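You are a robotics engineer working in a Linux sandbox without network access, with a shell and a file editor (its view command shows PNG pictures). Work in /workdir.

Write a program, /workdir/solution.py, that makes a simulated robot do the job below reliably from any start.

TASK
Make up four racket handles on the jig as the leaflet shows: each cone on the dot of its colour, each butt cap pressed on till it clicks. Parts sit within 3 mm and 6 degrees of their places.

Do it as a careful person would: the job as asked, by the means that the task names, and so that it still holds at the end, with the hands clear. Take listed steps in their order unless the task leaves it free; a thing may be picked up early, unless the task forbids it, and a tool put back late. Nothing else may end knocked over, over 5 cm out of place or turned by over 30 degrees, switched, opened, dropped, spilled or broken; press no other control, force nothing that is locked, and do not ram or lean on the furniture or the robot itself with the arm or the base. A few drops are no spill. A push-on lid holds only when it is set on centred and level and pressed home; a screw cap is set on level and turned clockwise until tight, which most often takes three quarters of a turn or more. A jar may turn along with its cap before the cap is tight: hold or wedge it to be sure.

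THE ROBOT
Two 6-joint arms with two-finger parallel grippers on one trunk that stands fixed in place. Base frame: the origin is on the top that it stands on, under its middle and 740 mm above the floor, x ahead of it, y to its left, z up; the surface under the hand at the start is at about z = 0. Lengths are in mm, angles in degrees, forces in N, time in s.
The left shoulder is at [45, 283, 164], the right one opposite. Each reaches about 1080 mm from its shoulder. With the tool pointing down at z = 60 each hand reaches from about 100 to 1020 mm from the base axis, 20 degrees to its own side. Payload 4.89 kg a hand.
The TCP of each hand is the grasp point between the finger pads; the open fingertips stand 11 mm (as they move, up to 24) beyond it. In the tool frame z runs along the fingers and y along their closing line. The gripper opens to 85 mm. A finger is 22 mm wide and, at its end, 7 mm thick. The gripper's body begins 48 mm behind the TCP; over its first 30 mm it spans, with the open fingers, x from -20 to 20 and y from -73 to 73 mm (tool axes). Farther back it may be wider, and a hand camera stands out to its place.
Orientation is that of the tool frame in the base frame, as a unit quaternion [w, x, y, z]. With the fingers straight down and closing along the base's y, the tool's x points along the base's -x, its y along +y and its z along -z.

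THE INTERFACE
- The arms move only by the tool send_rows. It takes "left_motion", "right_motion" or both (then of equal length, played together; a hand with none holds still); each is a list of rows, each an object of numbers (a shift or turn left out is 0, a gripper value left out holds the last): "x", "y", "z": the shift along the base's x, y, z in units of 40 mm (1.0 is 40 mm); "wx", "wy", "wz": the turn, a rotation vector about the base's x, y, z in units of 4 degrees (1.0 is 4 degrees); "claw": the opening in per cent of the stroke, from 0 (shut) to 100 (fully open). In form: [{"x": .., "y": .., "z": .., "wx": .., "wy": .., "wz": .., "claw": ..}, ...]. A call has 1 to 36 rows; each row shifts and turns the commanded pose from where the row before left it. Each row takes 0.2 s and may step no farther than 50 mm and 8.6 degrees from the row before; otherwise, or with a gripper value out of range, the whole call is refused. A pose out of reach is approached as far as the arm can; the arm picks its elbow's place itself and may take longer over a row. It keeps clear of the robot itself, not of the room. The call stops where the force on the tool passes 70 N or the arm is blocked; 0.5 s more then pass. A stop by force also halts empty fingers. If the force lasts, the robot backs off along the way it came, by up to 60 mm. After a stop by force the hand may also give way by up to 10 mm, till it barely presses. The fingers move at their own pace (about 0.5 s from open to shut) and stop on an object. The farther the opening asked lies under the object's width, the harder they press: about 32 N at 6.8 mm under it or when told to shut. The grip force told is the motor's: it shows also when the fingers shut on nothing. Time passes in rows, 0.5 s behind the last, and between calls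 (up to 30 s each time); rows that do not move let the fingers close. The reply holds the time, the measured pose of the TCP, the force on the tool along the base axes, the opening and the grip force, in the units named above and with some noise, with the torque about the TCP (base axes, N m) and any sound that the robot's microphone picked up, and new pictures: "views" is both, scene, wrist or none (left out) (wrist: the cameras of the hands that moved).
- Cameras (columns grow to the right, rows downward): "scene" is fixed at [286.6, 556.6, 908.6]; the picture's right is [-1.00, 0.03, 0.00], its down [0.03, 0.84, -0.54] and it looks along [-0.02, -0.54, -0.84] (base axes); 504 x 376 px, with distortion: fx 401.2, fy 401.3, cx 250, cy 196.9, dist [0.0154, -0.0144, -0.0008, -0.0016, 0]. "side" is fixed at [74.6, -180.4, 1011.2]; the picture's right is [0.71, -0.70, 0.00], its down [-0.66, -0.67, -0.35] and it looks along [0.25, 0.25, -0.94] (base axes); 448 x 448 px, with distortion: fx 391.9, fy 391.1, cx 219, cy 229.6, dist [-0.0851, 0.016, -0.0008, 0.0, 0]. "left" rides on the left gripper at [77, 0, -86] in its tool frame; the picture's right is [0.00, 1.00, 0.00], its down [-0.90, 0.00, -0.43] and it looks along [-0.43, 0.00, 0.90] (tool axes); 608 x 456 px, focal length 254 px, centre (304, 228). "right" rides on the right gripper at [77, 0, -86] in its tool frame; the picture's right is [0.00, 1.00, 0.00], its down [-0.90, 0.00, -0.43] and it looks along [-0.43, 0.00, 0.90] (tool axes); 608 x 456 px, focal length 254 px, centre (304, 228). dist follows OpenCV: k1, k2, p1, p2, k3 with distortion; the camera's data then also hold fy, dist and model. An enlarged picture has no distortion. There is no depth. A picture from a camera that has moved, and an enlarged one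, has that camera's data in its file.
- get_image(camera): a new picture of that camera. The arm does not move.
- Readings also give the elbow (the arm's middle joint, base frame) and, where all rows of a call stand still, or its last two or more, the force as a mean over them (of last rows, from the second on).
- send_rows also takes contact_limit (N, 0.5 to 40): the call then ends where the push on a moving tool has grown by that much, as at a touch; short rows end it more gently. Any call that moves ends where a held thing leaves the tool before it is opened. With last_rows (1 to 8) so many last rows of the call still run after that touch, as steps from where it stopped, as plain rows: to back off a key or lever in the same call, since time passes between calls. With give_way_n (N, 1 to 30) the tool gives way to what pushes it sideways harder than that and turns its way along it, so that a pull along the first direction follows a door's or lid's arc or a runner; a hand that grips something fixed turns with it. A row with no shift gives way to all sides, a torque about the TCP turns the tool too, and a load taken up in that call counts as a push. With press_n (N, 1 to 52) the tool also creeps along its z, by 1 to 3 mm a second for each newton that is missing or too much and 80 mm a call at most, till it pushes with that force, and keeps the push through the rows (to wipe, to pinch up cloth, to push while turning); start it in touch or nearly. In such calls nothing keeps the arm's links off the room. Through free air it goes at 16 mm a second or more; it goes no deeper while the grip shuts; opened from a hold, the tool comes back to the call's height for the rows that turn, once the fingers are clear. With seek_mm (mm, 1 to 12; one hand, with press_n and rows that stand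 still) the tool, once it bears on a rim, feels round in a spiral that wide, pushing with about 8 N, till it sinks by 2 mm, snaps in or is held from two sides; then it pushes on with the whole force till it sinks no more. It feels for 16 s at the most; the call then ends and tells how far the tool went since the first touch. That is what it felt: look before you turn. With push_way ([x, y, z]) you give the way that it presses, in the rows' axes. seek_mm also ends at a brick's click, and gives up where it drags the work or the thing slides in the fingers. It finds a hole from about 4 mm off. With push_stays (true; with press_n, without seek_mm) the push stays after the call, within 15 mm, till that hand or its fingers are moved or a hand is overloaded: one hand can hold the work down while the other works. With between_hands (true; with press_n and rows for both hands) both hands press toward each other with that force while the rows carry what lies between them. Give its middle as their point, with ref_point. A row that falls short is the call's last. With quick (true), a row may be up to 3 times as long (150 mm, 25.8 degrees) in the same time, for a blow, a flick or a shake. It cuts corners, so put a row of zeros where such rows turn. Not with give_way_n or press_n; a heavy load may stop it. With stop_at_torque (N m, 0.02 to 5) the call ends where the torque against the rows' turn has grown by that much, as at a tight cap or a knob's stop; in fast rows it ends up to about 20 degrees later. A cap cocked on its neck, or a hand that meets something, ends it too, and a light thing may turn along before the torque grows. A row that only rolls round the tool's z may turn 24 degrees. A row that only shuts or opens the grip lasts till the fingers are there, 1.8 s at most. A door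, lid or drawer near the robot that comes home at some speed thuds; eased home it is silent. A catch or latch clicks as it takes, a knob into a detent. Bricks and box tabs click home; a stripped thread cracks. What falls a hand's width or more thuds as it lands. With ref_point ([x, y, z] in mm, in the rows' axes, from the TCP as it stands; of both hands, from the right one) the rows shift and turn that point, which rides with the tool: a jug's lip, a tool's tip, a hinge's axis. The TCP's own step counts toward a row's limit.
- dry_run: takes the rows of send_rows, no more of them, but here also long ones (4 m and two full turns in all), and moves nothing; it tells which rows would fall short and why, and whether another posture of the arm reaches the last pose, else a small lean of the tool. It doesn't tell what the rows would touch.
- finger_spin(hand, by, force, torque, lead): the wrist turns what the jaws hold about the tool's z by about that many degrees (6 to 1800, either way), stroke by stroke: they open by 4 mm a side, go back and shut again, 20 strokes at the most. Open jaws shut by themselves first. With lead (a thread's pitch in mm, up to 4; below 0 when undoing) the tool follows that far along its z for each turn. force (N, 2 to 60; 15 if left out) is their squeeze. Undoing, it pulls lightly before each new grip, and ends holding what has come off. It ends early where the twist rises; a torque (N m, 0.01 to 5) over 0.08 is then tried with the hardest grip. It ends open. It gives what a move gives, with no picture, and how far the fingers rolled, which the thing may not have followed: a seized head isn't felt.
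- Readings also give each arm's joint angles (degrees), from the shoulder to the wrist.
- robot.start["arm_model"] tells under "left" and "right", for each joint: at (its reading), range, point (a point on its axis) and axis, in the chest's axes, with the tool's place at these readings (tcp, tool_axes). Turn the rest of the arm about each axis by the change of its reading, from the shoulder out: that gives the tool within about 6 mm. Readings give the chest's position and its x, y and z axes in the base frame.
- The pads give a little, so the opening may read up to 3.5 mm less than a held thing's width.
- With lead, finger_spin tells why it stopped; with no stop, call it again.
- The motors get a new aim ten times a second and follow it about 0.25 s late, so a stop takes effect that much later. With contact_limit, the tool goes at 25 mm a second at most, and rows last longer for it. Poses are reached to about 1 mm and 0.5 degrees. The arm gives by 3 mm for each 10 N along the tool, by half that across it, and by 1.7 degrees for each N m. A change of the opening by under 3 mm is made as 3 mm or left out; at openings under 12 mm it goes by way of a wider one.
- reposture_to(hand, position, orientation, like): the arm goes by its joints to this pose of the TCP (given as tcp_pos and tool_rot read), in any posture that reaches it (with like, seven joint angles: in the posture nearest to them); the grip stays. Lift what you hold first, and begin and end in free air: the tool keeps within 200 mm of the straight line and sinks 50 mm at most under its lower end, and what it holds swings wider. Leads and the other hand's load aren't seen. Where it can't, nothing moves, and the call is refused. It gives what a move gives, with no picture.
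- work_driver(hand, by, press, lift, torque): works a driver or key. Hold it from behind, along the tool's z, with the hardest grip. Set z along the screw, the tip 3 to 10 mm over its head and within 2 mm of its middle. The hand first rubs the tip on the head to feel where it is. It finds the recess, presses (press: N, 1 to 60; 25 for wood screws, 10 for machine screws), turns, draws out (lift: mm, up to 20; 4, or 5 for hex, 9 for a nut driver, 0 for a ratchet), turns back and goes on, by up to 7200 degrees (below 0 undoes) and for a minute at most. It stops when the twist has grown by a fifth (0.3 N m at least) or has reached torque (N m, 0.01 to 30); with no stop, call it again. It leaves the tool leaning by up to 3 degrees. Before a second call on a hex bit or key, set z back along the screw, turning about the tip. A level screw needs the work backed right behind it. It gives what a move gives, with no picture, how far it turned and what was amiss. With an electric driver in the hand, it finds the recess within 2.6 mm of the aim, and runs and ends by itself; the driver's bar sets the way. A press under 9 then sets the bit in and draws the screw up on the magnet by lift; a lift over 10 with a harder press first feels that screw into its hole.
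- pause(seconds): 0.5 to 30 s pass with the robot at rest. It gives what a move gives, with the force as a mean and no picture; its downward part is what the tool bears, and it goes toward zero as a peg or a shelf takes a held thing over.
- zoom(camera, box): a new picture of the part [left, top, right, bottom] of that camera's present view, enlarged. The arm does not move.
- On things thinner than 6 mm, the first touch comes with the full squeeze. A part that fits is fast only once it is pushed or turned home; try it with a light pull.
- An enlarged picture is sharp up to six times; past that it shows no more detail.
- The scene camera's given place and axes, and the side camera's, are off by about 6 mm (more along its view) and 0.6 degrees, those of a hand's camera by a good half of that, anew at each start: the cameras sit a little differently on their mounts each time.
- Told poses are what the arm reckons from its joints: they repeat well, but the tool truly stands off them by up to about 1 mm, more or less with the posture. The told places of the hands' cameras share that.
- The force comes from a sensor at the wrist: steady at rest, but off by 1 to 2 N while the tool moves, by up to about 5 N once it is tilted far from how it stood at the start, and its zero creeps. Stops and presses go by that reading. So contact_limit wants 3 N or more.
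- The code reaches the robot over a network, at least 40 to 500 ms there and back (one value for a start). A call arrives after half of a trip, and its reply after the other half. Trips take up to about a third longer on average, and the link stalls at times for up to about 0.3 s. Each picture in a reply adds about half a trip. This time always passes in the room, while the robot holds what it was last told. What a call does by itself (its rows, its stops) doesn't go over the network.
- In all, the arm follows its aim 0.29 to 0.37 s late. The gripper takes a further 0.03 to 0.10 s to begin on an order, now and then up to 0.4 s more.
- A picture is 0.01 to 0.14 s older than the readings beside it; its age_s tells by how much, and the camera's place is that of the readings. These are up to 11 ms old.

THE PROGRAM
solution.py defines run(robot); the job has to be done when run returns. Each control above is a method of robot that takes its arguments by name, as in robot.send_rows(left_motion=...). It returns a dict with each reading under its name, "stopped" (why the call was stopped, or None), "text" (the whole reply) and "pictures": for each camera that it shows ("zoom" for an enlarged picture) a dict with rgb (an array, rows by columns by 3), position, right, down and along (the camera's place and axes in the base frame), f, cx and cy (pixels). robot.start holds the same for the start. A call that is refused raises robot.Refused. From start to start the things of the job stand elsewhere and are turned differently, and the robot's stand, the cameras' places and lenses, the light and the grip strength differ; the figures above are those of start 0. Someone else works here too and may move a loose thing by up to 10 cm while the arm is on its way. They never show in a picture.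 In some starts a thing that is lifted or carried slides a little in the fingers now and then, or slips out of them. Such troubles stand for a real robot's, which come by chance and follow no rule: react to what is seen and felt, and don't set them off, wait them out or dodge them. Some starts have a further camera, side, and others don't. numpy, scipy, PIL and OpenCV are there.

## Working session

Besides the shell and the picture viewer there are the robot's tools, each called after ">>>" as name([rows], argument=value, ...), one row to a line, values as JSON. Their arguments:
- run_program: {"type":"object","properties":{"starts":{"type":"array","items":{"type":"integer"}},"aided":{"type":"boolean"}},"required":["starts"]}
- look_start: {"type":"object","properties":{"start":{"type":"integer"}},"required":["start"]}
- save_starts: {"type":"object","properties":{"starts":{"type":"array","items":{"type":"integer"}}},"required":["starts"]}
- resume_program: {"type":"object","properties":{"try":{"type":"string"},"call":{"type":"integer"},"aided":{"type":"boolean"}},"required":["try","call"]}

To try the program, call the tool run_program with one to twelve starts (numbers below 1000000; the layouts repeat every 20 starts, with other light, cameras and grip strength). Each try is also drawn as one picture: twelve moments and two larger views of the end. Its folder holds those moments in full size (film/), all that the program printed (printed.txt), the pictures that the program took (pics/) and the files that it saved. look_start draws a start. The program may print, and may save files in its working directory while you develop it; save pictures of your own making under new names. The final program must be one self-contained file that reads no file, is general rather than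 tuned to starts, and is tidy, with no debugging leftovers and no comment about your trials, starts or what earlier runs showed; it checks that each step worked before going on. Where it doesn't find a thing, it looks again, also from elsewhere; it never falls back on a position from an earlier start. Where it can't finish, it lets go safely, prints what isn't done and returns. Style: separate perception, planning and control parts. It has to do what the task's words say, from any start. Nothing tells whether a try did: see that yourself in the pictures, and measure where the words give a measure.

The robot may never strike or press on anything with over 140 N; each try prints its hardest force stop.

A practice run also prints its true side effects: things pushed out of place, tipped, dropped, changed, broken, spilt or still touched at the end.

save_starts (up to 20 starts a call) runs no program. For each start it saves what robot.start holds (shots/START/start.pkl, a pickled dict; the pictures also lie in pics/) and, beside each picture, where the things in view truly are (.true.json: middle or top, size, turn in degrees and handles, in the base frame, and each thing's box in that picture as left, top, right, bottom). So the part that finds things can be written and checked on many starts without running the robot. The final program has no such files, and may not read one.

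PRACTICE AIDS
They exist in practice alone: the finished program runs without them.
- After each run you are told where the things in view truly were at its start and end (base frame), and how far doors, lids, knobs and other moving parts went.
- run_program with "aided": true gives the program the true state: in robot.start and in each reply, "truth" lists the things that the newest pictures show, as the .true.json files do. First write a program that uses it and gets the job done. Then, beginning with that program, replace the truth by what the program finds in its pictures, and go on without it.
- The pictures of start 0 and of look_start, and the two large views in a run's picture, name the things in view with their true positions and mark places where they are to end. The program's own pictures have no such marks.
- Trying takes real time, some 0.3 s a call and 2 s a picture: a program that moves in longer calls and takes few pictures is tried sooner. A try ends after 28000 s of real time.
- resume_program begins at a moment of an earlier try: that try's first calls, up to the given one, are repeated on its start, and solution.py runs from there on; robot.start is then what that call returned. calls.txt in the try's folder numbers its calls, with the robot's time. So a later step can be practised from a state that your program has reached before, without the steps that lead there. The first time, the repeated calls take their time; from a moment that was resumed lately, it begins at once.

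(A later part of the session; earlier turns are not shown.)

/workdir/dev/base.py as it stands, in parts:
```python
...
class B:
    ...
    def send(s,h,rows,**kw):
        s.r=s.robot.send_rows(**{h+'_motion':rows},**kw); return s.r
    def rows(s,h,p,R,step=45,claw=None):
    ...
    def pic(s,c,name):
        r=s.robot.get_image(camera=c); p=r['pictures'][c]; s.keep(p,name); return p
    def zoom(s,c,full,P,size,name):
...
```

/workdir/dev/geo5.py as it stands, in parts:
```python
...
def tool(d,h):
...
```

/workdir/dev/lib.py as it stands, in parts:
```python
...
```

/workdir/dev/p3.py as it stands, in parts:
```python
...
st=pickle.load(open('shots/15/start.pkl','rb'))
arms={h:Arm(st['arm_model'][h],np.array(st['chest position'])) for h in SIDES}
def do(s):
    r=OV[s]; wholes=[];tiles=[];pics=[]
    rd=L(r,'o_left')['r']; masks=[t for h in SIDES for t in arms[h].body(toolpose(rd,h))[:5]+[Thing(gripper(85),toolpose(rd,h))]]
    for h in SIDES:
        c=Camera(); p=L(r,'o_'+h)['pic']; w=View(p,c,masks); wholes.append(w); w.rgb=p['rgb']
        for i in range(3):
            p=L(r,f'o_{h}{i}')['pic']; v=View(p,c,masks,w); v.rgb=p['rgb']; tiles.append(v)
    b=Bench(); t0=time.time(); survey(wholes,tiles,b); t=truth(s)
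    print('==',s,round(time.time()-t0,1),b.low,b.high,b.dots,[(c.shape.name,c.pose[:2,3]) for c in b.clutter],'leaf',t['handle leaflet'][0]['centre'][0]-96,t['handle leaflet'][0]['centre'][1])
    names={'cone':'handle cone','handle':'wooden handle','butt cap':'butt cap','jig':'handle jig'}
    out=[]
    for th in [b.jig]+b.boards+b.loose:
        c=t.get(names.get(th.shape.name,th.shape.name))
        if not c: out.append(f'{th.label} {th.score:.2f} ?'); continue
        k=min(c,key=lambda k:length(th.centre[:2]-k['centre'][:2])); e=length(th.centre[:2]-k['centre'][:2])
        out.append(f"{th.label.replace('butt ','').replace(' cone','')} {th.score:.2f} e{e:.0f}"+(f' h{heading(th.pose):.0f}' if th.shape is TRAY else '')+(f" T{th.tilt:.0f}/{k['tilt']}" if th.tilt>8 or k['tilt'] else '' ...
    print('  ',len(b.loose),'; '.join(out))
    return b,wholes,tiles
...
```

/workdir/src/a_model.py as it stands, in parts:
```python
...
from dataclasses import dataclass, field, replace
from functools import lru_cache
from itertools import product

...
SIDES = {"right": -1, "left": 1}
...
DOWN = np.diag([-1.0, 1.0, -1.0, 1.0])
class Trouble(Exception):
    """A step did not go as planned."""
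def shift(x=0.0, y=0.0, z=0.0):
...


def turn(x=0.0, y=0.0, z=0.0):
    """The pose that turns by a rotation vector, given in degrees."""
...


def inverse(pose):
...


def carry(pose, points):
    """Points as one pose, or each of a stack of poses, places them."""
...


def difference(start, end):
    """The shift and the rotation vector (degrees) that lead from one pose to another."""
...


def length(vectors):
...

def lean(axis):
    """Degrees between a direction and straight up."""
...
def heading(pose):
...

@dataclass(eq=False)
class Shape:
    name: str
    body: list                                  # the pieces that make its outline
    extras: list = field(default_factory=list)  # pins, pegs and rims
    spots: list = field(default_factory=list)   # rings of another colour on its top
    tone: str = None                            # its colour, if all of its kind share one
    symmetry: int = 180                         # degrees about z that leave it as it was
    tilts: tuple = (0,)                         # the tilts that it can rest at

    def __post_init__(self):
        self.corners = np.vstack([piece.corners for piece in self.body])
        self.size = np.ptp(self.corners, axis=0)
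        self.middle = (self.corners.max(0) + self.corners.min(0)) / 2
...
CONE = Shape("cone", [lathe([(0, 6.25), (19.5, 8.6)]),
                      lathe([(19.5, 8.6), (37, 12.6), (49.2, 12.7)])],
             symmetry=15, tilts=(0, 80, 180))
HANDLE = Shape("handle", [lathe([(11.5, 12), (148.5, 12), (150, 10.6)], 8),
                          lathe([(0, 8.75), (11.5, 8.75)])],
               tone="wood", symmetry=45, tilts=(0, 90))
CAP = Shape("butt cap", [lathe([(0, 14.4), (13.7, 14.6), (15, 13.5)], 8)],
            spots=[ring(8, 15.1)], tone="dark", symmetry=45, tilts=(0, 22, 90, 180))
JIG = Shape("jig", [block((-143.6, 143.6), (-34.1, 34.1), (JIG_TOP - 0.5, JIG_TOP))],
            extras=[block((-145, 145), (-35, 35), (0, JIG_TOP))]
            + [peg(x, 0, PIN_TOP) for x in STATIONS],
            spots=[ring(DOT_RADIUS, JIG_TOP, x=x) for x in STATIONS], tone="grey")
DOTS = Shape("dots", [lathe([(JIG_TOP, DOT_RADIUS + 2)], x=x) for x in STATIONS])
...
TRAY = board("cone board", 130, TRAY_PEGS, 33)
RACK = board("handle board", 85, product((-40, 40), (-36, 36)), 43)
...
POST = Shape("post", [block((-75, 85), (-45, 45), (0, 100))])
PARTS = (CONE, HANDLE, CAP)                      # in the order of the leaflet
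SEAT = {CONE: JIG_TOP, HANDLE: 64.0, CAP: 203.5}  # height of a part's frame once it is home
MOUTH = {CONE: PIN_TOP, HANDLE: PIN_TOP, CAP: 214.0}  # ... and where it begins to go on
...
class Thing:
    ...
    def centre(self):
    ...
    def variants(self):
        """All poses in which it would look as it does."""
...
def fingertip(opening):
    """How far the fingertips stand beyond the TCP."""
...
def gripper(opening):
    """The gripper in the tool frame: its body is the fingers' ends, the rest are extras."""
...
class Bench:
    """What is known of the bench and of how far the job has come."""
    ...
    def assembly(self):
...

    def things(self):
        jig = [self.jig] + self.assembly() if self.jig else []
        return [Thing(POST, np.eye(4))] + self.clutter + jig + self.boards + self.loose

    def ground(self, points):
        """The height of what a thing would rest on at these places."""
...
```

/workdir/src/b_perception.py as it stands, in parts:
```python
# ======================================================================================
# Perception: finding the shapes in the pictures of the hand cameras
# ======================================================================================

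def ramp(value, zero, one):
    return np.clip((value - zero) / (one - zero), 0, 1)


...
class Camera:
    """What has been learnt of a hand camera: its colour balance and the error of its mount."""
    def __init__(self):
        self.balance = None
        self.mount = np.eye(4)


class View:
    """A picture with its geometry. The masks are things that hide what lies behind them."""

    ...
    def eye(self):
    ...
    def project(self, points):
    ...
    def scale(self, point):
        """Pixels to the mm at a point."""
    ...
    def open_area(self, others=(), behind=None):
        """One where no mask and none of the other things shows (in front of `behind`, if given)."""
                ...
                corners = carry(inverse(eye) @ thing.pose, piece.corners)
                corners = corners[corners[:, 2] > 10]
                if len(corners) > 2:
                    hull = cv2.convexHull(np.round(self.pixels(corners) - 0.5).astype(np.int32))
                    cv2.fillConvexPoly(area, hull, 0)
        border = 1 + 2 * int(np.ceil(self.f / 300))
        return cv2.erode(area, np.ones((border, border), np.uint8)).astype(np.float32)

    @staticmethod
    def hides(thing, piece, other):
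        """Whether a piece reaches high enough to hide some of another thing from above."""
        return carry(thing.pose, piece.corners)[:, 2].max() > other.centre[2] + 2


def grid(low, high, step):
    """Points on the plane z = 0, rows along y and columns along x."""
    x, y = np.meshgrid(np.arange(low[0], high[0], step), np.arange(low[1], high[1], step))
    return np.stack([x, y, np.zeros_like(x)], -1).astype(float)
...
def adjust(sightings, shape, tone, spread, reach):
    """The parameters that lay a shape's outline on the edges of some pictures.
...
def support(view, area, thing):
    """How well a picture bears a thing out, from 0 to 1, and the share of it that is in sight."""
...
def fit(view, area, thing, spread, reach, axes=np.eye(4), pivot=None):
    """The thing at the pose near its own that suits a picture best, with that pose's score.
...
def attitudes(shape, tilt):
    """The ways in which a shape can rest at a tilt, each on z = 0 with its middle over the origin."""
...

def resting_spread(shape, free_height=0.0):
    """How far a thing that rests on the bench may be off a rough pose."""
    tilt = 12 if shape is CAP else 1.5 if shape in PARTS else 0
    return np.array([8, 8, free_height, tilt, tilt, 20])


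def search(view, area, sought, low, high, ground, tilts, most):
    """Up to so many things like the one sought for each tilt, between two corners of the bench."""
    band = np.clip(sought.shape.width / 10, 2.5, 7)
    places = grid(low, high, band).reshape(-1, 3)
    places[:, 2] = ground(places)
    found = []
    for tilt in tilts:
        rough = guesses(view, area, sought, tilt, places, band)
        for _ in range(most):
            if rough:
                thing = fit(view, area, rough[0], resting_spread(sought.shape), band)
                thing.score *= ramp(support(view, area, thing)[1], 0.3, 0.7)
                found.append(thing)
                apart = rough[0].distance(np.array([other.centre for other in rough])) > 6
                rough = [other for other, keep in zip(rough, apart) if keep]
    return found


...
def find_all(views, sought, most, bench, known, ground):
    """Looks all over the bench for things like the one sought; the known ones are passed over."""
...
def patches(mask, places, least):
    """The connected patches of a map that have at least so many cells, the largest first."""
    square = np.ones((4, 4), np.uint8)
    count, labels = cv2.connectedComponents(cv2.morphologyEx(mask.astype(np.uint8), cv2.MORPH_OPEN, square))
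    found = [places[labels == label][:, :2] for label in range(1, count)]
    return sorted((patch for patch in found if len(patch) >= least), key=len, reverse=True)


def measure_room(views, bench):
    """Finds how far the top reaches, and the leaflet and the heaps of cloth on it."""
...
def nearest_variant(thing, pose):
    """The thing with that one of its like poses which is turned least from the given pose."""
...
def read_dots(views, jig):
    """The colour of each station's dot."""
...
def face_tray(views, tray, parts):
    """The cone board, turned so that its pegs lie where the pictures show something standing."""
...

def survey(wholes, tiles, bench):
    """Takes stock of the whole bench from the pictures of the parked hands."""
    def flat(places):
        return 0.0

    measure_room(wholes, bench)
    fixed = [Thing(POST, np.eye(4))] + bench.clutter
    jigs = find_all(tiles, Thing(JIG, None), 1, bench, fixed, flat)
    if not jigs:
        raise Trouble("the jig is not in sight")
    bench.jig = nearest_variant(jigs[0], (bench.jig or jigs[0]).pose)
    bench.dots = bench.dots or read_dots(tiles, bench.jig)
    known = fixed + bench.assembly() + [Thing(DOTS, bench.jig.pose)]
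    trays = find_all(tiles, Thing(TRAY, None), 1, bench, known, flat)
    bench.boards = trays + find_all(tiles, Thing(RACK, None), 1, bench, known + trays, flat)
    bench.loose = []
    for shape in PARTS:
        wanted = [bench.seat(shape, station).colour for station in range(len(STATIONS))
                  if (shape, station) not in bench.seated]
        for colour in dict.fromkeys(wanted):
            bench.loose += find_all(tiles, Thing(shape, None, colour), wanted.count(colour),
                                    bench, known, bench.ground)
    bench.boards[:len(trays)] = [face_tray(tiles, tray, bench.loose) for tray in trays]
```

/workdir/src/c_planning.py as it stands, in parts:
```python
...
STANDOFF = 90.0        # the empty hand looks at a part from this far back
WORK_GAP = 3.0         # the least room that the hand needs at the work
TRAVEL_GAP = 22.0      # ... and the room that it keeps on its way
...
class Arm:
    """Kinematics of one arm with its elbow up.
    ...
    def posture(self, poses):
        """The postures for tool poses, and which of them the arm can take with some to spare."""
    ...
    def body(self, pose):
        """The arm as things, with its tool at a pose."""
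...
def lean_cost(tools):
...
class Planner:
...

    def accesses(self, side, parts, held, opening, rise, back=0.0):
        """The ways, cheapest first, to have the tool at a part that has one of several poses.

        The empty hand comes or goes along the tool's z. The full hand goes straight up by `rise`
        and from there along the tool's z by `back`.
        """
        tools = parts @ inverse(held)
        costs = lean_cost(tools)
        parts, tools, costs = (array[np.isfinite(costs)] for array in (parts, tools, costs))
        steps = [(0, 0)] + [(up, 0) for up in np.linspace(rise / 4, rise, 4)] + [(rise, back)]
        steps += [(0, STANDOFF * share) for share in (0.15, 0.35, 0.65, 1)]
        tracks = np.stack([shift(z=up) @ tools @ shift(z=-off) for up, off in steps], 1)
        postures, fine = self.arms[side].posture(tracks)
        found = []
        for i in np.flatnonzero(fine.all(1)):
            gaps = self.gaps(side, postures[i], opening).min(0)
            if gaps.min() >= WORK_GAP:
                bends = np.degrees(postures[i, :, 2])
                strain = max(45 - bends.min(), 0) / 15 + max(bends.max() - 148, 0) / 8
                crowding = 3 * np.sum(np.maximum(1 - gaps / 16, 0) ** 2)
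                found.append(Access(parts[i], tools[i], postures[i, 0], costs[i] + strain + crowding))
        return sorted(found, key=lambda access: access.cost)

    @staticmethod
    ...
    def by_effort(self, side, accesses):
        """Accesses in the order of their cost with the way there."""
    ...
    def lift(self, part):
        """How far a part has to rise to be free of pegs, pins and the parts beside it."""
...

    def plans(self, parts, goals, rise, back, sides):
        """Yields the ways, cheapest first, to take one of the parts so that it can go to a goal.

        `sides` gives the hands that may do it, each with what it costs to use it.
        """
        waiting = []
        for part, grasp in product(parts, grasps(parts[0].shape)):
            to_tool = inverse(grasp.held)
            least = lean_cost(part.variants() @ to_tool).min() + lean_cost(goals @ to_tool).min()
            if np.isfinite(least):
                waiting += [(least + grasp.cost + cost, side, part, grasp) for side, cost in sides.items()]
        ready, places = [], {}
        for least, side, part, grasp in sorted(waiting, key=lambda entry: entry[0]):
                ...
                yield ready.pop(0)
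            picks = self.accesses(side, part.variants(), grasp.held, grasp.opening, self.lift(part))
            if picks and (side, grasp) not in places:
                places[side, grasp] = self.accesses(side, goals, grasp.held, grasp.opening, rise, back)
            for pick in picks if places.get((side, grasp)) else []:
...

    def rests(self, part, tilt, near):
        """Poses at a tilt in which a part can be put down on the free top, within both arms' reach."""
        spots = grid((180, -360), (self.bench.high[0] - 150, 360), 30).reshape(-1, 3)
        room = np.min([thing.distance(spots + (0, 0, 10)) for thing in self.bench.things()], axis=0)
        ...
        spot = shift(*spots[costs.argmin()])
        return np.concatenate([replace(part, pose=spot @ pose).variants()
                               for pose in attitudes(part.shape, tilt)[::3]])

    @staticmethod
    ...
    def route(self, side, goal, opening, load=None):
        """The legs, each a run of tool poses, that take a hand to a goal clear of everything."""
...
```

```bash
cd /workdir && tail -n +18 runs/010_start0/printed.txt | cut -c1-330 | head -40; echo; head -30 runs/011_start0/printed.txt | cut -c1-200; ls runs/011_start0
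```

```text
press40 right t 169.2 [260.2 110.2 217.5] z [ 0.01  0.01 -1.  ] F [-0.8, -0.4, 30.7] T [-0.11, -0.09, 0.0] w 28.9 31.6 None []
press50 right t 171.9 [260.3 110.8 188. ] z [ 0.    0.01 -1.  ] F [-1.0, -1.1, 38.2] T [-0.26, 0.08, -0.02] w 26.8 30.5 None []
time: 171.9
left_tcp_pos: [329.7, 329.7, 300.0]
left_tool_rot: [0.002, 0.0, 1.0, -0.002]
left_ft_force: [-0.2, -1.2, -0.2]
left_mean force: [-0.12, -1.04, -0.22]
left_ft_torque: [0.19, -0.06, 0.01]
left_width: 41.6
left_grasp_force: 0.0
left_joint angles: [-9.8, -34.5, 0.0, 120.5, 86.1, 89.8, -9.8]
left_elbow: [-175.9, 372.2, 513.9]
right_tcp_pos: [260.3, 110.8, 188.0]
right_tool_rot: [0.002, 0.002, 1.0, 0.003]
right_ft_force: [-1.0, -1.1, 38.2]
right_mean force: [-0.34, 0.1, 30.25]
right_ft_torque: [-0.26, 0.08, -0.02]
right_width: 26.8
right_grasp_force: 30.5
right_joint angles: [55.6, 12.0, 0.0, 100.6, 112.9, 89.9, 55.9]
right_elbow: [103.9, -343.0, 580.1]
right joints allow a turn about the tool's z of: [120.0, -230.0]
chest position: [0.0, -0.0, 163.8]
chest axes: [[1.0, 0.0, 0.0003], [0.0, 1.0, 0.0001], [-0.0003, -0.0001, 1.0]]

[259.9, 108.9, 186.0] [-1.1, 0.8, -0.8] [-0.13, -0.16, -0.01] 25.6
[260.0, 108.7, 181.9] [-0.6, 0.5, -0.3] [-0.1, -0.11, -0.01] 25.6
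[259.6, 108.9, 177.8] [-0.6, 0.2, -1.2] [-0.06, -0.1, 0.0] 25.6
[259.4, 109.1, 174.1] [-3.4, 3.5, 0.8] [0.05, 0.07, 0.0] 25.6
[259.7, 109.1, 170.6] [-2.7, 2.4, 1.5] [0.01, 0.08, -0.01] 25.6
[259.7, 109.3, 166.4] [-3.3, 2.0, 1.6] [-0.04, 0.02, -0.01] 25.6
[259.3, 109.1, 163.0] [-2.1, 3.4, 1.6] [-0.05, -0.02, -0.01] 25.6
[259.4, 109.5, 158.5] [-3.1, 1.6, 1.0] [0.01, 0.09, -0.02] 25.6
[259.3, 109.3, 155.1] [-2.5, 3.3, 0.3] [0.11, -0.04, 0.0] 25.6
[259.4, 109.5, 150.1] [-2.9, 2.0, 1.2] [-0.03, 0.06, -0.01] 25.6
[259.7, 109.2, 147.3] [-4.0, 4.3, 1.5] [0.03, 0.06, 0.02] 25.6
[259.3, 109.4, 143.3] [-4.4, 5.1, 1.8] [-0.12, 0.01, 0.01] 25.6
[259.2, 109.1, 139.6] [-4.7, 3.6, 1.4] [-0.01, 0.01, 0.0] 25.6
[259.4, 109.3, 135.4] [-4.5, 4.5, 1.8] [-0.08, -0.03, 0.0] 25.6
[259.2, 109.2, 130.9] [-4.2, 5.6, 1.5] [-0.14, -0.03, 0.0] 25.6
[259.3, 109.4, 127.3] [-3.9, 4.1, 2.2] [0.02, 0.03, 0.0] 25.6
[259.6, 109.4, 123.4] [-3.7, 4.2, 1.5] [0.02, 0.07, -0.01] 25.6
[259.4, 109.4, 119.1] [-4.2, 4.2, 1.0] [0.0, 0.01, 0.0] 25.6
[259.2, 109.3, 115.7] [-4.6, 3.8, 1.6] [-0.04, 0.0, 0.01] 25.6
[259.3, 109.5, 111.3] [-4.8, 4.2, 1.2] [-0.06, -0.04, 0.0] 25.6
[259.1, 109.4, 107.2] [-4.0, 4.1, 1.7] [0.05, 0.02, 0.0] 25.6
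[259.3, 109.3, 103.3] [-3.7, 4.3, 1.9] [-0.01, 0.03, 0.02] 25.6
[259.1, 109.6, 98.8] [-4.3, 5.1, 2.0] [-0.09, -0.02, 0.01] 25.6
[259.0, 109.3, 94.9] [-4.3, 4.9, 2.5] [-0.06, -0.03, 0.02] 25.6
[259.2, 109.5, 91.2] [-4.8, 4.4, 1.3] [-0.13, -0.04, 0.0] 25.6
[259.3, 109.4, 87.1] [-4.4, 3.5, 1.4] [-0.03, 0.02, 0.01] 25.6
held right t 100.3 [ 244.8 -144.5   39.2] z [-0. -0. -1.] F [-0.3, 0.7, 0.1] T [-0.12, -0.05, -0.01] w 29.2 31.7 None []
calls.txt
cap_side.pkl
cap_side.png
cone_side.pkl
cone_side.png
d12.pkl
d12.png
d18.pkl
d18.png
film
film.png
pics
printed.txt
s0.pkl
s0.png
s1.pkl
s1.png
solution.py
```

```bash
cd /workdir && python - <<'E'
p='src/b_perception.py'; s=open(p).read()
s=s.replace("square = np.ones((4, 4), np.uint8)","square = np.ones((3, 3), np.uint8)")
s=s.replace('''def survey(wholes, tiles, bench):
    """Takes stock of the whole bench from the pictures of the parked hands."""
    def flat(places):
        return 0.0

''','''def survey(wholes, tiles, bench):
    """Takes stock of the whole bench from pictures taken high above it."""
''')
s=s.replace('''def resting_spread(shape''','''def flat(places):
    """The ground for things that stand on the bare top."""
    return 0.0


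def resting_spread(shape''')
s+='''

def calibrate(camera, views, jig):
    """Learns the error of a camera's mount from pictures of the jig taken from several sides."""
    def mount(values):
        return shift(*values[:3]) @ turn(*values[3:6])

    def placed(values):
        return shift(*values[6:8]) @ jig.pose @ turn(z=values[8])

    def sighting(view):
        return view, view.open_area(), lambda values: inverse(view.told @ mount(values)) @ placed(values)

    sightings = [sighting(view) for view in views]
    values = adjust(sightings, JIG, JIG.tone, (4, 4, 4, 0.4, 0.4, 0.4, 8, 8, 2), 8)
    camera.mount = mount(values)
    jig = replace(jig, pose=placed(values))
    if min(support(view, area, jig)[0] for view, area, _ in sightings) < 0.5:
        camera.mount = np.eye(4)
        raise Trouble("the pictures of the jig do not agree")
    camera.calibrated = True


def track(view, thing, others, ground):
    """Updates a thing from a picture, looking round its old place if it is no longer there.

    Tells whether the picture shows it.
    """
    best = fit(view, view.open_area(others, behind=thing), thing, resting_spread(thing.shape), 6)
    if best.score < 0.6:
        low, high = thing.centre[:2] - MOVED, thing.centre[:2] + MOVED
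        found = search(view, view.open_area(others), thing, low, high, ground, thing.shape.tilts, 2)
        best = max([best] + [other for other in found if other.score > 0.7], key=merit)
    if best.score > 0.45:
        thing.pose, thing.score = nearest_variant(best, thing.pose).pose, best.score
    return best.score > 0.45


def refresh(view, bench, near):
    """Brings the things round a point up to date."""
    for thing in [bench.jig] + bench.boards + bench.loose:
        others = [other for other in bench.loose + bench.assembly() if other is not thing]
        if thing.distance(near) < 140 and support(view, view.open_area(others, thing), thing)[1] > 0.5:
            if thing.shape in PARTS:
                track(view, thing, others + [Thing(DOTS, bench.jig.pose)], bench.ground)
            else:
                track(view, thing, others, flat)


def examine(view, part, bench):
    """Finds the exact pose of a loose part in an enlarged picture, however it has come to rest."""
    shape = part.shape
    area = view.open_area([other for other in bench.loose + bench.assembly() if other is not part], part)
    low, high = part.centre[:2] - 10, part.centre[:2] + 10
    found = [fit(view, area, part, resting_spread(shape), 3)]
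    found += search(view, area, part, low, high, bench.ground, [t for t in shape.tilts if t < 45], 1)
    upright = [thing for thing in found if thing.tilt < 45 and thing.score > 0.75]
    if not upright:
        found += search(view, area, part, low, high, bench.ground, [t for t in shape.tilts if t > 45], 1)
        end_for_end = shift(z=shape.top) @ turn(y=180)
        found += [fit(view, area, replace(thing, pose=thing.pose @ end_for_end), resting_spread(shape), 3)
                  for thing in found if abs(thing.tilt - 90) < 5]
    best = fit(view, area, max(upright or found, key=merit), resting_spread(shape, 2.5), 1.5)
    level = bench.ground(best.centre)
    if best.tilt < 7 and abs(best.pose[2, 3] - level) < 5:
        standing = shift(*best.centre[:2], level) @ turn(z=heading(best.pose))
        best = fit(view, area, replace(best, pose=standing), (3, 3, 0, 0, 0, 10), 2)
    if best.score < 0.5:
        raise Trouble(f"the {part.label} is not where it was")
    part.pose, part.score = best.pose, best.score


def find_held(view, load, tool):
    """The held part in the tool frame; it may have slid or swung between the pads."""
    area, pads = view.open_area(), shift(z=fingertip(load.shape.width) - 8)
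    found = []
    for slides, swings in (((0, -3, 4), (0,)), ((-4, 0, 5, 10, 16), (-24, -12, 0, 12, 24))):
        if not found or max(thing.score for thing in found) < 0.75:
            for slide, swing in product(slides, swings):
                pose = shift(z=-slide) @ tool @ pads @ turn(y=swing) @ inverse(pads) @ load.pose
                found.append(fit(view, area, replace(load, pose=pose), (3, 1, 3, 1, 4, 1), 3,
                                 tool, (tool @ pads)[:3, 3]))
    best = max(found, key=lambda thing: thing.score)
    if best.score < 0.45:
        raise Trouble(f"the {load.label} cannot be made out in the fingers")
    return replace(best, pose=inverse(tool) @ best.pose)


def find_seated(view, seat, others):
    """A part on the jig as a picture shows it."""
    top = carry(seat.pose, np.array([0, 0, seat.shape.top]))[0]
    return fit(view, view.open_area(others, seat), seat, (1.5, 1.5, 1, 0.6, 0.6, 8), 2.5, pivot=top)
'''
s=s.replace('''        self.mount = np.eye(4)


class View''','''        self.mount = np.eye(4)
        self.calibrated = False


class View''')
s=s.replace('''def ramp(value, zero, one):''','''MOVED = 115.0          # how far round its old place a thing is looked for


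def ramp(value, zero, one):''',1)
open(p,'w').write(s)

p='src/c_planning.py'; s=open(p).read()
s=s.replace('''@dataclass(eq=False)
class Access:''','''@dataclass(eq=False)
class Target:
    """The poses that a part may have at the work, and the way of the full hand from there:

    straight up by `rise`, then along the tool's z by `back`.
    """
    poses: np.ndarray
    rise: float = 0.0
    back: float = 0.0


@dataclass(eq=False)
class Access:''')
s=s.replace('''    def accesses(self, side, parts, held, opening, rise, back=0.0):
        """The ways, cheapest first, to have the tool at a part that has one of several poses.

        The empty hand comes or goes along the tool's z. The full hand goes straight up by `rise`
        and from there along the tool's z by `back`.
        """
        tools = parts @ inverse(held)
        costs = lean_cost(tools)
        parts, tools, costs = (array[np.isfinite(costs)] for array in (parts, tools, costs))
        steps = [(0, 0)] + [(up, 0) for up in np.linspace(rise / 4, rise, 4)] + [(rise, back)]
''','''    def accesses(self, side, target, held, opening):
        """The ways to have the tool at a target; the empty hand comes or goes along the tool's z."""
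        tools = target.poses @ inverse(held)
        costs = lean_cost(tools)
        parts, tools, costs = (array[np.isfinite(costs)] for array in (target.poses, tools, costs))
        steps = [(up, 0) for up in np.linspace(0, target.rise, 5)] + [(target.rise, target.back)]
''')
s=s.replace('''        return sorted(found, key=lambda access: access.cost)
''','''        return found
''')
s=s.replace('''    def plans(self, parts, goals, rise, back, sides):
        """Yields the ways, cheapest first, to take one of the parts so that it can go to a goal.
''','''    def plans(self, parts, target, sides):
        """Yields the ways, cheapest first, to take one of the parts so that it can go to a target.
''')
s=s.replace("lean_cost(goals @ to_tool)","lean_cost(target.poses @ to_tool)")
s=s.replace('''            picks = self.accesses(side, part.variants(), grasp.held, grasp.opening, self.lift(part))
''','''            picks = self.accesses(side, Target(part.variants(), self.lift(part)), grasp.held, grasp.opening)
''')
s=s.replace("self.accesses(side, goals, grasp.held, grasp.opening, rise, back)","self.accesses(side, target, grasp.held, grasp.opening)")
s=s.replace('''    def rests(self, part, tilt, near):
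        """Poses at a tilt in which a part can be put down on the free top, within both arms' reach."""
''','''    @staticmethod
    def seating(seat):
        """The target for a part that goes on the jig; from its end the camera sees where it goes."""
        rise = MOUTH[seat.shape] - SEAT[seat.shape] + HOVER
        return Target(seat.variants(), rise, 55 if seat.shape is CAP else 20)

    def resting(self, part, tilt, near):
        """A target on the free top, within both arms' reach, to put a part down at a tilt."""
''')
s=s.replace('''        return np.concatenate([replace(part, pose=spot @ pose).variants()
                               for pose in attitudes(part.shape, tilt)[::3]])
''','''        return Target(np.concatenate([replace(part, pose=spot @ pose).variants()
                                      for pose in attitudes(part.shape, tilt)[::3]]), 60)

    def viewpoints(self, side, point, distance):
        """The ways to have the open hand point at something from a distance."""
        target = Target(np.array([shift(*point) @ turn(z=angle) for angle in range(0, 360, 30)]))
        return [access for pitch in (0, -20, 20)
                for access in self.accesses(side, target, shift(z=distance) @ DOWN @ turn(y=pitch), 85)]

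    def presses(self, side, cap):
        """The ways to have the shut fingers' lowest edge just over the middle of a cap."""
        return [access for pitch in (0, -15, 15, -30, 30) for access in self.accesses(
            side, Target(cap.variants()),
            shift(-11 * np.sign(pitch), 0, fingertip(0)) @ DOWN @ turn(y=pitch) @ shift(z=-CAP.top - HOVER), 0)]
''')
s=s.replace('''WORK_GAP = 3.0 ''','''HOVER = 8.0            # a part is lined up this far over where it goes on
WORK_GAP = 3.0 ''')
open(p,'w').write(s)
E
cat > src/d_control.py <<'E'


# ======================================================================================
# Control: the robot's calls, the hands' moves and the taking of pictures
# ======================================================================================

MOST_ROWS = 36
STILL = {"x": 0}
TILES = [(left, 74, left + 288, 290) for left in (24, 160, 296)]


class Link:
    """Passes calls to the robot, keeps its latest readings and counts the clicks that it hears."""

    def __init__(self, robot):
        self.robot, self.readings, self.clicks = robot, robot.start, 0

    def call(self, control, **arguments):
        try:
            reply = getattr(self.robot, control)(**arguments)
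        except self.robot.Refused as refusal:
            raise Trouble(f"{control} was refused: {refusal}") from refusal
        if "left_tcp_pos" in reply:
            self.readings = reply
        heard = [line for line in reply["text"].splitlines() if line.startswith("heard")]
        self.clicks += any("snap" in line or "click" in line for line in heard)
        return reply


def row(move, rotation=(0, 0, 0)):
    values = np.concatenate([np.divide(move, 40), np.divide(rotation, 4)])
    return dict(zip(("x", "y", "z", "wx", "wy", "wz"), values.tolist()))


class Hand:
    def __init__(self, link, side):
        self.link, self.side = link, side
        self.load = None     # the held part, in the tool frame
        self.opening = 85    # to which the fingers open

    @property
    def pose(self):
        pose = shift(*self.link.readings[f"{self.side}_tcp_pos"])
        pose[:3, :3] = Rotation.from_quat(np.roll(self.link.readings[f"{self.side}_tool_rot"], -1)).as_matrix()
        return pose

    @property
    def width(self):
        return max(round(self.link.readings[f"{self.side}_width"]), 0)

    @property
    def held(self):
        """The held part in the base frame."""
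        return replace(self.load, pose=self.pose @ self.load.pose)

    def holds(self, shape):
        return abs(self.width - shape.width) < 4

    def near(self, pose, distance, degrees):
        move, rotation = difference(self.pose, pose)
        return length(move) < distance and length(rotation) < degrees

    def send(self, rows, **options):
        """Plays rows, and tells why they were stopped, if they were."""
        for first in range(0, len(rows), MOST_ROWS):
            motion = {f"{self.side}_motion": rows[first:first + MOST_ROWS]}
            stopped = self.link.call("send_rows", **motion, **options)["stopped"]
            if self.load and not self.holds(self.load.shape):
                lost, self.load = self.load, None
                raise Trouble(f"the {lost.label} has slipped out of the fingers")
            if stopped:
                return stopped
        return None

    def rows(self, poses):
        return [row(*difference(start, end)) for start, end in zip([self.pose, *poses], poses)]

    def line(self, goal, step):
        """Poses, a step apart, on the straight way to a goal."""
        start = self.pose
        move, rotation = difference(start, goal)
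        count = int(max(length(move) / step, length(rotation) / min(step, 7))) + 1
        return [shift(*start[:3, 3] + share * move) @ turn(*share * rotation) @ shift(*-start[:3, 3]) @ start
                for share in np.linspace(0, 1, count + 1)[1:]]

    def thin(self, poses, step, degrees):
        """As few of a fine run of poses as keep each step within bounds."""
        kept = [self.pose]
        for pose, following in zip(poses, poses[1:]):
            move, rotation = difference(kept[-1], following)
            if length(move) > step or length(rotation) > degrees:
                kept.append(pose)
        return kept[1:] + [poses[-1]]

    def reaches(self, poses):
        """Whether the robot agrees that it can follow a fine run of poses."""
        rows = self.rows(self.thin(poses, 90, 25))[:MOST_ROWS]
        return "every row is in reach" in self.link.call("dry_run", **{f"{self.side}_motion": rows})["text"]

    def follow(self, poses):
        """Goes through free air along a run of poses."""
        stopped = self.send(self.rows(self.thin(poses, 40, 7)) + [STILL] * 2)
        if stopped or not self.near(poses[-1], 6, 4):
            raise Trouble(f"the {self.side} arm did not get there: {stopped or 'it fell short'}")

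    def glide(self, goal):
        self.follow(self.line(goal, 4))

    def aim(self, goal, point):
        """Goes to a pose and trims it till a point of the tool frame is as it would be there."""
        self.glide(goal)
        for _ in range(4):
            error = (carry(goal, point) - carry(self.pose, point))[0] * (1, 1, 0)
            if np.abs(error).max() < 0.6:
                break
            self.send([row(np.round(error))] + [STILL] * 2)

    def feel(self, move, step=5.0, limit=7.0):
        """Shifts the tool till something stops it twice at the same place; tells whether it did."""
        move = np.asarray(move, float)
        way, start, left = move / (length(move) + 1e-9), self.pose[:3, 3], length(move)
        while left > 0.5:
            count = int(np.ceil(left / step))
            if not self.send([row(way * left / count)] * count + [STILL], contact_limit=limit):
                break
            before, left = left, length(move) - (self.pose[:3, 3] - start) @ way
            if before - left < 1.5:
                return True
        return False

    def push(self, force, **options):
        """Presses straight down with a force."""
        self.send([STILL] * 6, press_n=force, push_way=[0, 0, -1], **options)

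    def spread(self, opening):
        """Sets the empty fingers, or lets go of what they hold."""
        self.load, self.opening = None, opening
        if abs(self.width - opening) > 2:
            self.send([{"claw": opening / 0.85}, STILL])

    def shut(self):
        self.send([{"claw": 0}, STILL, STILL])


class Eyes:
    """Takes pictures with the hand cameras and masks the robot in them."""

    def __init__(self, link, hands, arms):
        self.link, self.hands, self.arms = link, hands, arms
        self.cameras = {side: Camera() for side in SIDES}

    def look(self, side):
        picture = self.link.call("get_image", camera=side)["pictures"][side]
        masks = []
        for name, hand in self.hands.items():
            masks += self.arms[name].body(hand.pose)[:5] + [Thing(gripper(hand.width), hand.pose)]
        return View(picture, self.cameras[side], masks)

    def enlarge(self, side, whole, box):
        picture = self.link.call("zoom", camera=side, box=[int(edge) for edge in box])["pictures"]["zoom"]
        return View(picture, self.cameras[side], whole.masks, whole)

    def close_up(self, side, whole, points, margin):
        """An enlarged picture of some points and so many mm round them."""
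        pixels = whole.project(points)
        span = np.ptp(pixels, axis=0) + 2 * margin * whole.scale(points.mean(0))
        size = np.clip(np.ceil(max(span / (4, 3))), 26, whole.size[0] // 4) * np.array([4, 3])
        corner = np.clip(np.round((pixels.min(0) + pixels.max(0) - size) / 2), 0, whole.size - size)
        return self.enlarge(side, whole, [*corner, *corner + size])

    def overview(self, side):
        """A whole picture and enlarged tiles of it."""
        whole = self.look(side)
        return whole, [self.enlarge(side, whole, box) for box in TILES]
E
cat > src/e_job.py <<'E'


# ======================================================================================
# The job
# ======================================================================================

TRIES = 4
PRESS_FORCES = (18, 34, 52)


class Job:
    """One hand works at a time; the other waits at its park, high over the back of the bench."""

    def __init__(self, robot):
        start = robot.start
        arms = {side: Arm(start["arm_model"][side], np.array(start["chest position"])) for side in SIDES}
        self.link, self.bench = Link(robot), Bench()
        self.hands = {side: Hand(self.link, side) for side in SIDES}
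        self.eyes = Eyes(self.link, self.hands, arms)
        self.planner = Planner(self.bench, arms, lambda side: self.hands[side].pose)
        self.hand = None   # the one that is away from its park

    # Getting about

    def stow(self):
        """Draws both hands back at their height, and raises them to their parks."""
        for side, sign in SIDES.items():
            hand = self.hands[side]
            hand.glide(shift(280, 220 * sign, max(hand.pose[2, 3], 300)) @ DOWN)
            hand.glide(shift(250, 220 * sign, 600) @ DOWN)
            hand.glide(self.planner.parks[side])

    def park(self):
        if self.hand and not self.travel(self.hand.side, self.planner.parks[self.hand.side]):
            raise Trouble(f"the {self.hand.side} hand finds no way back")
        self.hand = None

    def travel(self, side, goal, opening=None, beyond=()):
        """Takes a hand to a goal if there is a way there, and on through the poses `beyond`."""
        hand = self.hands[side]
        opening = hand.opening if opening is None else opening
        legs = self.planner.route(side, goal, hand.width if hand.load else opening, hand.load)
        if legs is None:
            return False
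        if self.hand is not hand:
            self.park()
        if not hand.reaches([pose for leg in legs for pose in leg] + list(beyond)):
            return False
        self.hand = hand
        if not hand.load:
            hand.spread(opening)
        for leg in legs:
            hand.follow(leg)
        return True

    def visit(self, side, accesses, opening=None, rise=0.0, back=0.0):
        """Goes to the first access that can be reached, or stops so far above and behind it."""
        for access in accesses[:8]:
            if self.travel(side, shift(z=rise) @ access.tool @ shift(z=-back), opening, [access.tool]):
                return access
        return None

    def side_costs(self):
        return {side: 1.5 * (self.hand not in (None, hand)) for side, hand in self.hands.items()}

    def withdraw(self):
        """Opens the hand and draws it back from the work."""
        self.hand.spread(self.hand.opening)
        if self.hand.feel(-STANDOFF * self.hand.pose[:3, 2], limit=10):
            raise Trouble(f"the {self.hand.side} hand is caught")

    # Looking

    def take_stock(self):
        """Surveys the bench from the parks and, if something is missing, from elsewhere too."""
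        self.park()
        overviews = [self.eyes.overview(side) for side in SIDES]
        wholes = [whole for whole, _ in overviews]
        tiles = [tile for _, some in overviews for tile in some]
        measure_room(wholes, self.bench)
        if not survey(tiles, self.bench):
            for side, sign in SIDES.items():
                places = self.planner.viewpoints(side, (300, 270 * sign, 0), 420)
                if self.visit(side, self.planner.by_effort(side, places), 85):
                    tiles += [self.eyes.look(side)]
            self.park()
            survey(tiles, self.bench)
        if self.bench.jig is None:
            raise Trouble("the jig is not in sight")

    def calibrate(self, side):
        views = []
        for distance, roll in ((380, 0), (190, -135), (190, -45), (190, 45), (190, 135)):
            places = self.planner.viewpoints(side, self.bench.jig.centre, distance)
            places.sort(key=lambda place: place.cost + abs(np.degrees(place.posture[5]) - roll) / 25)
            if self.visit(side, places, 85):
                views.append(self.eyes.look(side))
        if len(views) < 3:
            raise Trouble(f"the {side} hand cannot look at the jig from enough sides")
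        calibrate(self.eyes.cameras[side], views, self.bench.jig)

    def prepare(self):
        if self.bench.jig is None:
            self.take_stock()
        for side, camera in self.eyes.cameras.items():
            if not camera.calibrated:
                self.calibrate(side)

    def look_closely(self, thing, margin):
        """Updates what is round a thing, and gives an enlarged picture of it."""
        whole = self.eyes.look(self.hand.side)
        refresh(whole, self.bench, thing.centre)
        return self.eyes.close_up(self.hand.side, whole, carry(thing.pose, thing.shape.corners), margin)

    def confirm(self, shape, station):
        """Whether a part is seen on its seat, from where the hand is or from another side."""
        side = self.hand.side
        for attempt in range(3):
            if attempt:
                places = self.planner.viewpoints(side, self.bench.seat(shape, station).centre, 190)
                places = [place for place in places if not self.hand.near(place.tool, 999, 70)]
                self.visit(side, self.planner.by_effort(side, places), 85)
            view = self.look_closely(self.bench.seat(shape, station), 15)
            seat = self.bench.seat(shape, station)
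            seen = find_seated(view, seat, self.bench.assembly_without(station))
            if seen.score > 0.4 and length(seen.centre - seat.centre) < 3:
                return seen
        return None

    # Handling

    def approach(self, parts, target):
        """Goes to look at one of the parts from where it can be taken for a target."""
        for plan in islice(self.planner.plans(parts, target, self.side_costs()), 12):
            if self.visit(plan.side, [plan.pick], plan.grasp.opening, back=STANDOFF):
                return plan
        return None

    def take(self, parts, target):
        """Picks up one of the parts for a target, and tells whether any of them can go there."""
        plan = self.approach(parts, target)
        for _ in range(TRIES):
            if plan is None:
                return False
            hand, looked_from = self.hand, self.hand.pose
            examine(self.look_closely(plan.part, 15), plan.part, self.bench)
            plan = self.approach([plan.part], target)
            if plan and self.hand is hand and hand.near(looked_from, 25, 30):
                self.grip(plan)
                return True
        raise Trouble(f"no steady look at the {parts[0].label}")

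    def grip(self, plan):
        hand, part = self.hand, plan.part
        hand.aim(plan.pick.tool @ shift(z=-STANDOFF), np.array([0, 0, STANDOFF]))
        try:
            hand.feel(plan.pick.tool[:3, 3] - hand.pose[:3, 3])
            if not hand.near(plan.pick.tool, 3.5, 3):
                raise Trouble(f"something is in the way of the fingers at the {part.label}")
            hand.shut()
            if not hand.holds(part.shape):
                raise Trouble(f"the fingers have missed the {part.label}")
            hand.load = replace(part, pose=plan.grasp.held)
            if hand.feel((0, 0, self.planner.lift(part)), limit=12):
                raise Trouble(f"the {part.label} does not come free")
        except Trouble:
            self.withdraw()
            raise
        self.bench.loose.remove(part)

    def carry_to(self, target):
        """Takes the held part to the end of a target's way, and gives the access that it is for."""
        hand = self.hand
        places = self.planner.accesses(hand.side, target, hand.load.pose, hand.opening)
        return self.visit(hand.side, self.planner.by_effort(hand.side, places), None, target.rise, target.back)

    def put_down(self, targets):
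        """Sets the held part on the top at the first of some targets that can be reached."""
        hand = self.hand
        for target in targets:
            if self.carry_to(target):
                hand.feel((0, 0, 25 - target.rise))
                hand.feel((0, 0, -30), step=1.5, limit=5)
                self.withdraw()
                return
        raise Trouble(f"there is no place to put the {hand.load.label} down")

    def line_up(self, station):
        """Brings the held part just over its seat, by what the camera shows of both."""
        hand, bench, shape = self.hand, self.bench, self.hand.load.shape
        for _ in range(TRIES):
            target = self.planner.seating(bench.seat(shape, station))
            if not self.carry_to(target):
                raise Trouble(f"there is no way to the seat of the {hand.load.label}")
            whole = self.eyes.look(hand.side)
            if not track(whole, bench.jig, bench.assembly() + bench.loose + [hand.held], flat):
                raise Trouble("the jig is not where it was")
            seat = bench.seat(shape, station)
            shown = [hand.held, seat] if shape is CAP else [hand.held]
            corners = np.vstack([carry(thing.pose, shape.corners) for thing in shown])
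            view = self.eyes.close_up(hand.side, whole, corners, 12)
            hand.load = find_held(view, hand.load, hand.pose)
            if shape is CAP:
                handle = find_seated(view, bench.seat(HANDLE, station), [hand.held])
                if handle.score < 0.4:
                    continue
                top = handle.pose @ shift(z=HANDLE.top)
                seat.pose = shift(*top[:2, 3], SEAT[CAP]) @ turn(z=heading(top))
            goal = shift(z=target.rise) @ nearest_variant(seat, hand.held.pose).pose @ inverse(hand.load.pose)
            if hand.near(goal @ shift(z=-target.back), 12, 8):
                hand.aim(goal, hand.load.pose[:3, 3])
                return
        raise Trouble(f"the {hand.load.label} cannot be lined up")

    def lower(self, seek):
        """Slides the lined-up part down, and tells whether it came to rest on its seat."""
        hand, shape = self.hand, self.hand.load.shape

        def down_to(height, step, limit):
            return hand.feel((0, 0, min(height - hand.held.pose[2, 3], 0)), step, limit)

        if down_to(MOUTH[shape] - 6, 1, 8):
            if not seek:
                return False
            hand.push(10, seek_mm=5)
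        if down_to(SEAT[shape] + 4, 5, 14):
            return False
        return down_to(SEAT[shape] - 7, 1, 8) and hand.held.pose[2, 3] < SEAT[shape] + 3.5

    def put_on(self, station):
        """Puts the held part on a station, lets go of it and checks that it is there."""
        hand, part = self.hand, self.hand.load
        for attempt in range(TRIES):
            self.line_up(station)
            hover, clicks = hand.pose[2, 3], self.link.clicks
            try:
                if self.lower(seek=attempt > 0):
                    break
                hand.feel((0, 0, hover - hand.pose[2, 3]), limit=20)
            except Trouble:
                if hand.load:
                    raise
                break
        else:
            raise Trouble(f"the {part.label} does not go on")
        self.withdraw()
        if not self.confirm(part.shape, station):
            raise Trouble(f"the {part.label} is not on its seat")
        self.bench.seated.add((part.shape, station))
        if part.shape is CAP and self.link.clicks > clicks:
            self.bench.clicked.add(station)

    def rests(self, part):
        return (self.planner.resting(part, tilt, self.bench.jig.centre * (1, 1, 0))
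                for tilt in REST_TILTS[part.shape])

    def mount(self, shape, station):
        """Fetches the part for a station, by way of the bench top if one grasp will not do."""
        for _ in range(3):
            seat = self.bench.seat(shape, station)
            parts = [part for part in self.bench.loose if part.label == seat.label]
            if not parts:
                raise Trouble(f"no loose {seat.label} is in sight")
            if self.take(parts, self.planner.seating(seat)):
                self.put_on(station)
                return
            target = next((target for target in self.rests(parts[0]) if self.take(parts, target)), None)
            if target is None:
                break
            self.put_down([target])
            self.take_stock()
        raise Trouble(f"the {seat.label} cannot be reached")

    def press(self, station):
        """Presses a cap with the shut fingertips, harder each time, till it clicks."""
        cap = self.bench.seat(CAP, station)
        costs = self.side_costs()
        ways = {side: self.planner.by_effort(side, self.planner.presses(side, cap)) for side in SIDES}
        sides = sorted((side for side in SIDES if ways[side]), key=lambda side: costs[side] + ways[side][0].cost)
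        access = next(filter(None, (self.visit(side, ways[side], 0, back=STANDOFF) for side in sides)), None)
        seen = access and self.confirm(CAP, station)
        if not seen:
            raise Trouble("the cap cannot be reached for pressing")
        hand, clicks = self.hand, self.link.clicks
        access = replace(access, tool=shift(*(seen.centre - cap.centre) * (1, 1, 0)) @ access.tool)
        if not self.visit(hand.side, [access], 0):
            raise Trouble("the cap cannot be reached for pressing")
        if hand.feel((0, 0, -HOVER - 5), step=1, limit=5):
            for force in PRESS_FORCES:
                if self.link.clicks == clicks:
                    hand.push(force)
        hand.glide(access.tool)
        hand.glide(access.tool @ shift(z=-STANDOFF))
        if self.link.clicks == clicks:
            raise Trouble("the cap has not clicked")
        self.bench.clicked.add(station)

    # The whole

    def recover(self):
        if self.hand and self.hand.load:
            self.put_down(self.rests(self.hand.load))
        self.take_stock()

    def work_through(self, steps):
        """Does the steps, coming back to those that went wrong a few times."""
        failures = dict.fromkeys(steps, 0)
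        stale = False
        while failures:
            step = min(failures, key=failures.get)
            try:
                if stale:
                    self.recover()
                stale = False
                step()
                del failures[step]
            except Trouble as trouble:
                print(f"Trouble: {trouble}")
                stale = True
                failures[step] += 1
                if failures[step] == TRIES:
                    del failures[step]

    def finish_station(self, shape, station):
        if (shape, station) not in self.bench.seated:
            self.mount(shape, station)
        if shape is CAP and station not in self.bench.clicked:
            self.press(station)

    def work(self):
        self.stow()
        self.work_through([self.prepare])
        if self.bench.dots is None:
            return
        stations = range(len(STATIONS))
        for shape in PARTS:
            self.work_through([self.recover])
            self.work_through([partial(self.finish_station, shape, station) for station in stations])
            stations = [station for station in stations if (shape, station) in self.bench.seated]

    def leave(self):
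        """Leaves the hands empty and clear of the work."""
        if self.hand and self.hand.load:
            self.put_down(self.rests(self.hand.load))
        self.park()

    def undone(self):
        missing = [f"station {station + 1} has no {shape.name}" for shape in PARTS
                   for station in range(len(STATIONS)) if (shape, station) not in self.bench.seated]
        return missing + [f"the cap of station {station + 1} has not clicked"
                          for shape, station in self.bench.seated
                          if shape is CAP and station not in self.bench.clicked]


def run(robot):
    job = Job(robot)
    for stage in (job.work, job.leave):
        try:
            stage()
        except Trouble as trouble:
            print(f"Trouble: {trouble}")
    undone = job.undone()
    print("Not done: " + "; ".join(undone) if undone else "All four handles are made up.")
E
python - <<'E'
p='/workdir/src/a_model.py'; s=open(p).read()
s=s.replace("from functools import lru_cache\nfrom itertools import product","from functools import lru_cache, partial\nfrom itertools import islice, product")
s=s.replace('''

@dataclass(eq=False)
class Thing:''','''REST_TILTS = {CONE: (0, 80), HANDLE: (90,), CAP: (0, 90)}  # how it may be put down on the way


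@dataclass(eq=False)
class Thing:''')
s=s.replace('''    def things(self):''','''    def assembly_without(self, station):
        return [self.seat(shape, other) for shape, other in self.seated if other != station]

    def things(self):''')
open(p,'w').write(s)
p='/workdir/src/b_perception.py'; s=open(p).read()
a=s.index('def survey('); b=s.index('def calibrate(')
s=s[:a]+'''def survey(views, bench):
    """Finds the jig, the boards and the loose parts, and tells whether no part is missing."""
    fixed = [Thing(POST, np.eye(4))] + bench.clutter
    jigs = find_all(views, Thing(JIG, None), 1, bench, fixed, flat)
    if not jigs:
        return False
    bench.jig = nearest_variant(jigs[0], (bench.jig or jigs[0]).pose)
    bench.dots = bench.dots or read_dots(views, bench.jig)
    known = fixed + bench.assembly() + [Thing(DOTS, bench.jig.pose)]
    trays = find_all(views, Thing(TRAY, None), 1, bench, known, flat)
    bench.boards = trays + find_all(views, Thing(RACK, None), 1, bench, known + trays, flat)
    bench.loose = []
    for shape in PARTS:
        wanted = [bench.seat(shape, station).colour for station in range(len(STATIONS))
                  if (shape, station) not in bench.seated]
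        for colour in dict.fromkeys(wanted):
            bench.loose += find_all(views, Thing(shape, None, colour), wanted.count(colour),
                                    bench, known, bench.ground)
    bench.boards[:len(trays)] = [face_tray(views, tray, bench.loose) for tray in trays]
    return len(bench.loose) + len(bench.seated) == len(PARTS) * len(STATIONS)


'''+s[b:]
open(p,'w').write(s)
E
sed -i 's/survey(wholes,tiles,b); t=truth/measure_room(wholes,b); survey(tiles,b); t=truth/' dev/p3.py
cat > dev/p5.py <<'E'
from p3 import *
def sim(b):
    poses={}
    pl=Planner(b,arms,lambda s:poses[s]); poses.update(pl.parks); act=None
    def go(side,goal,op,load=None):
        nonlocal act
        t0=time.time()
        if act not in (None,side):
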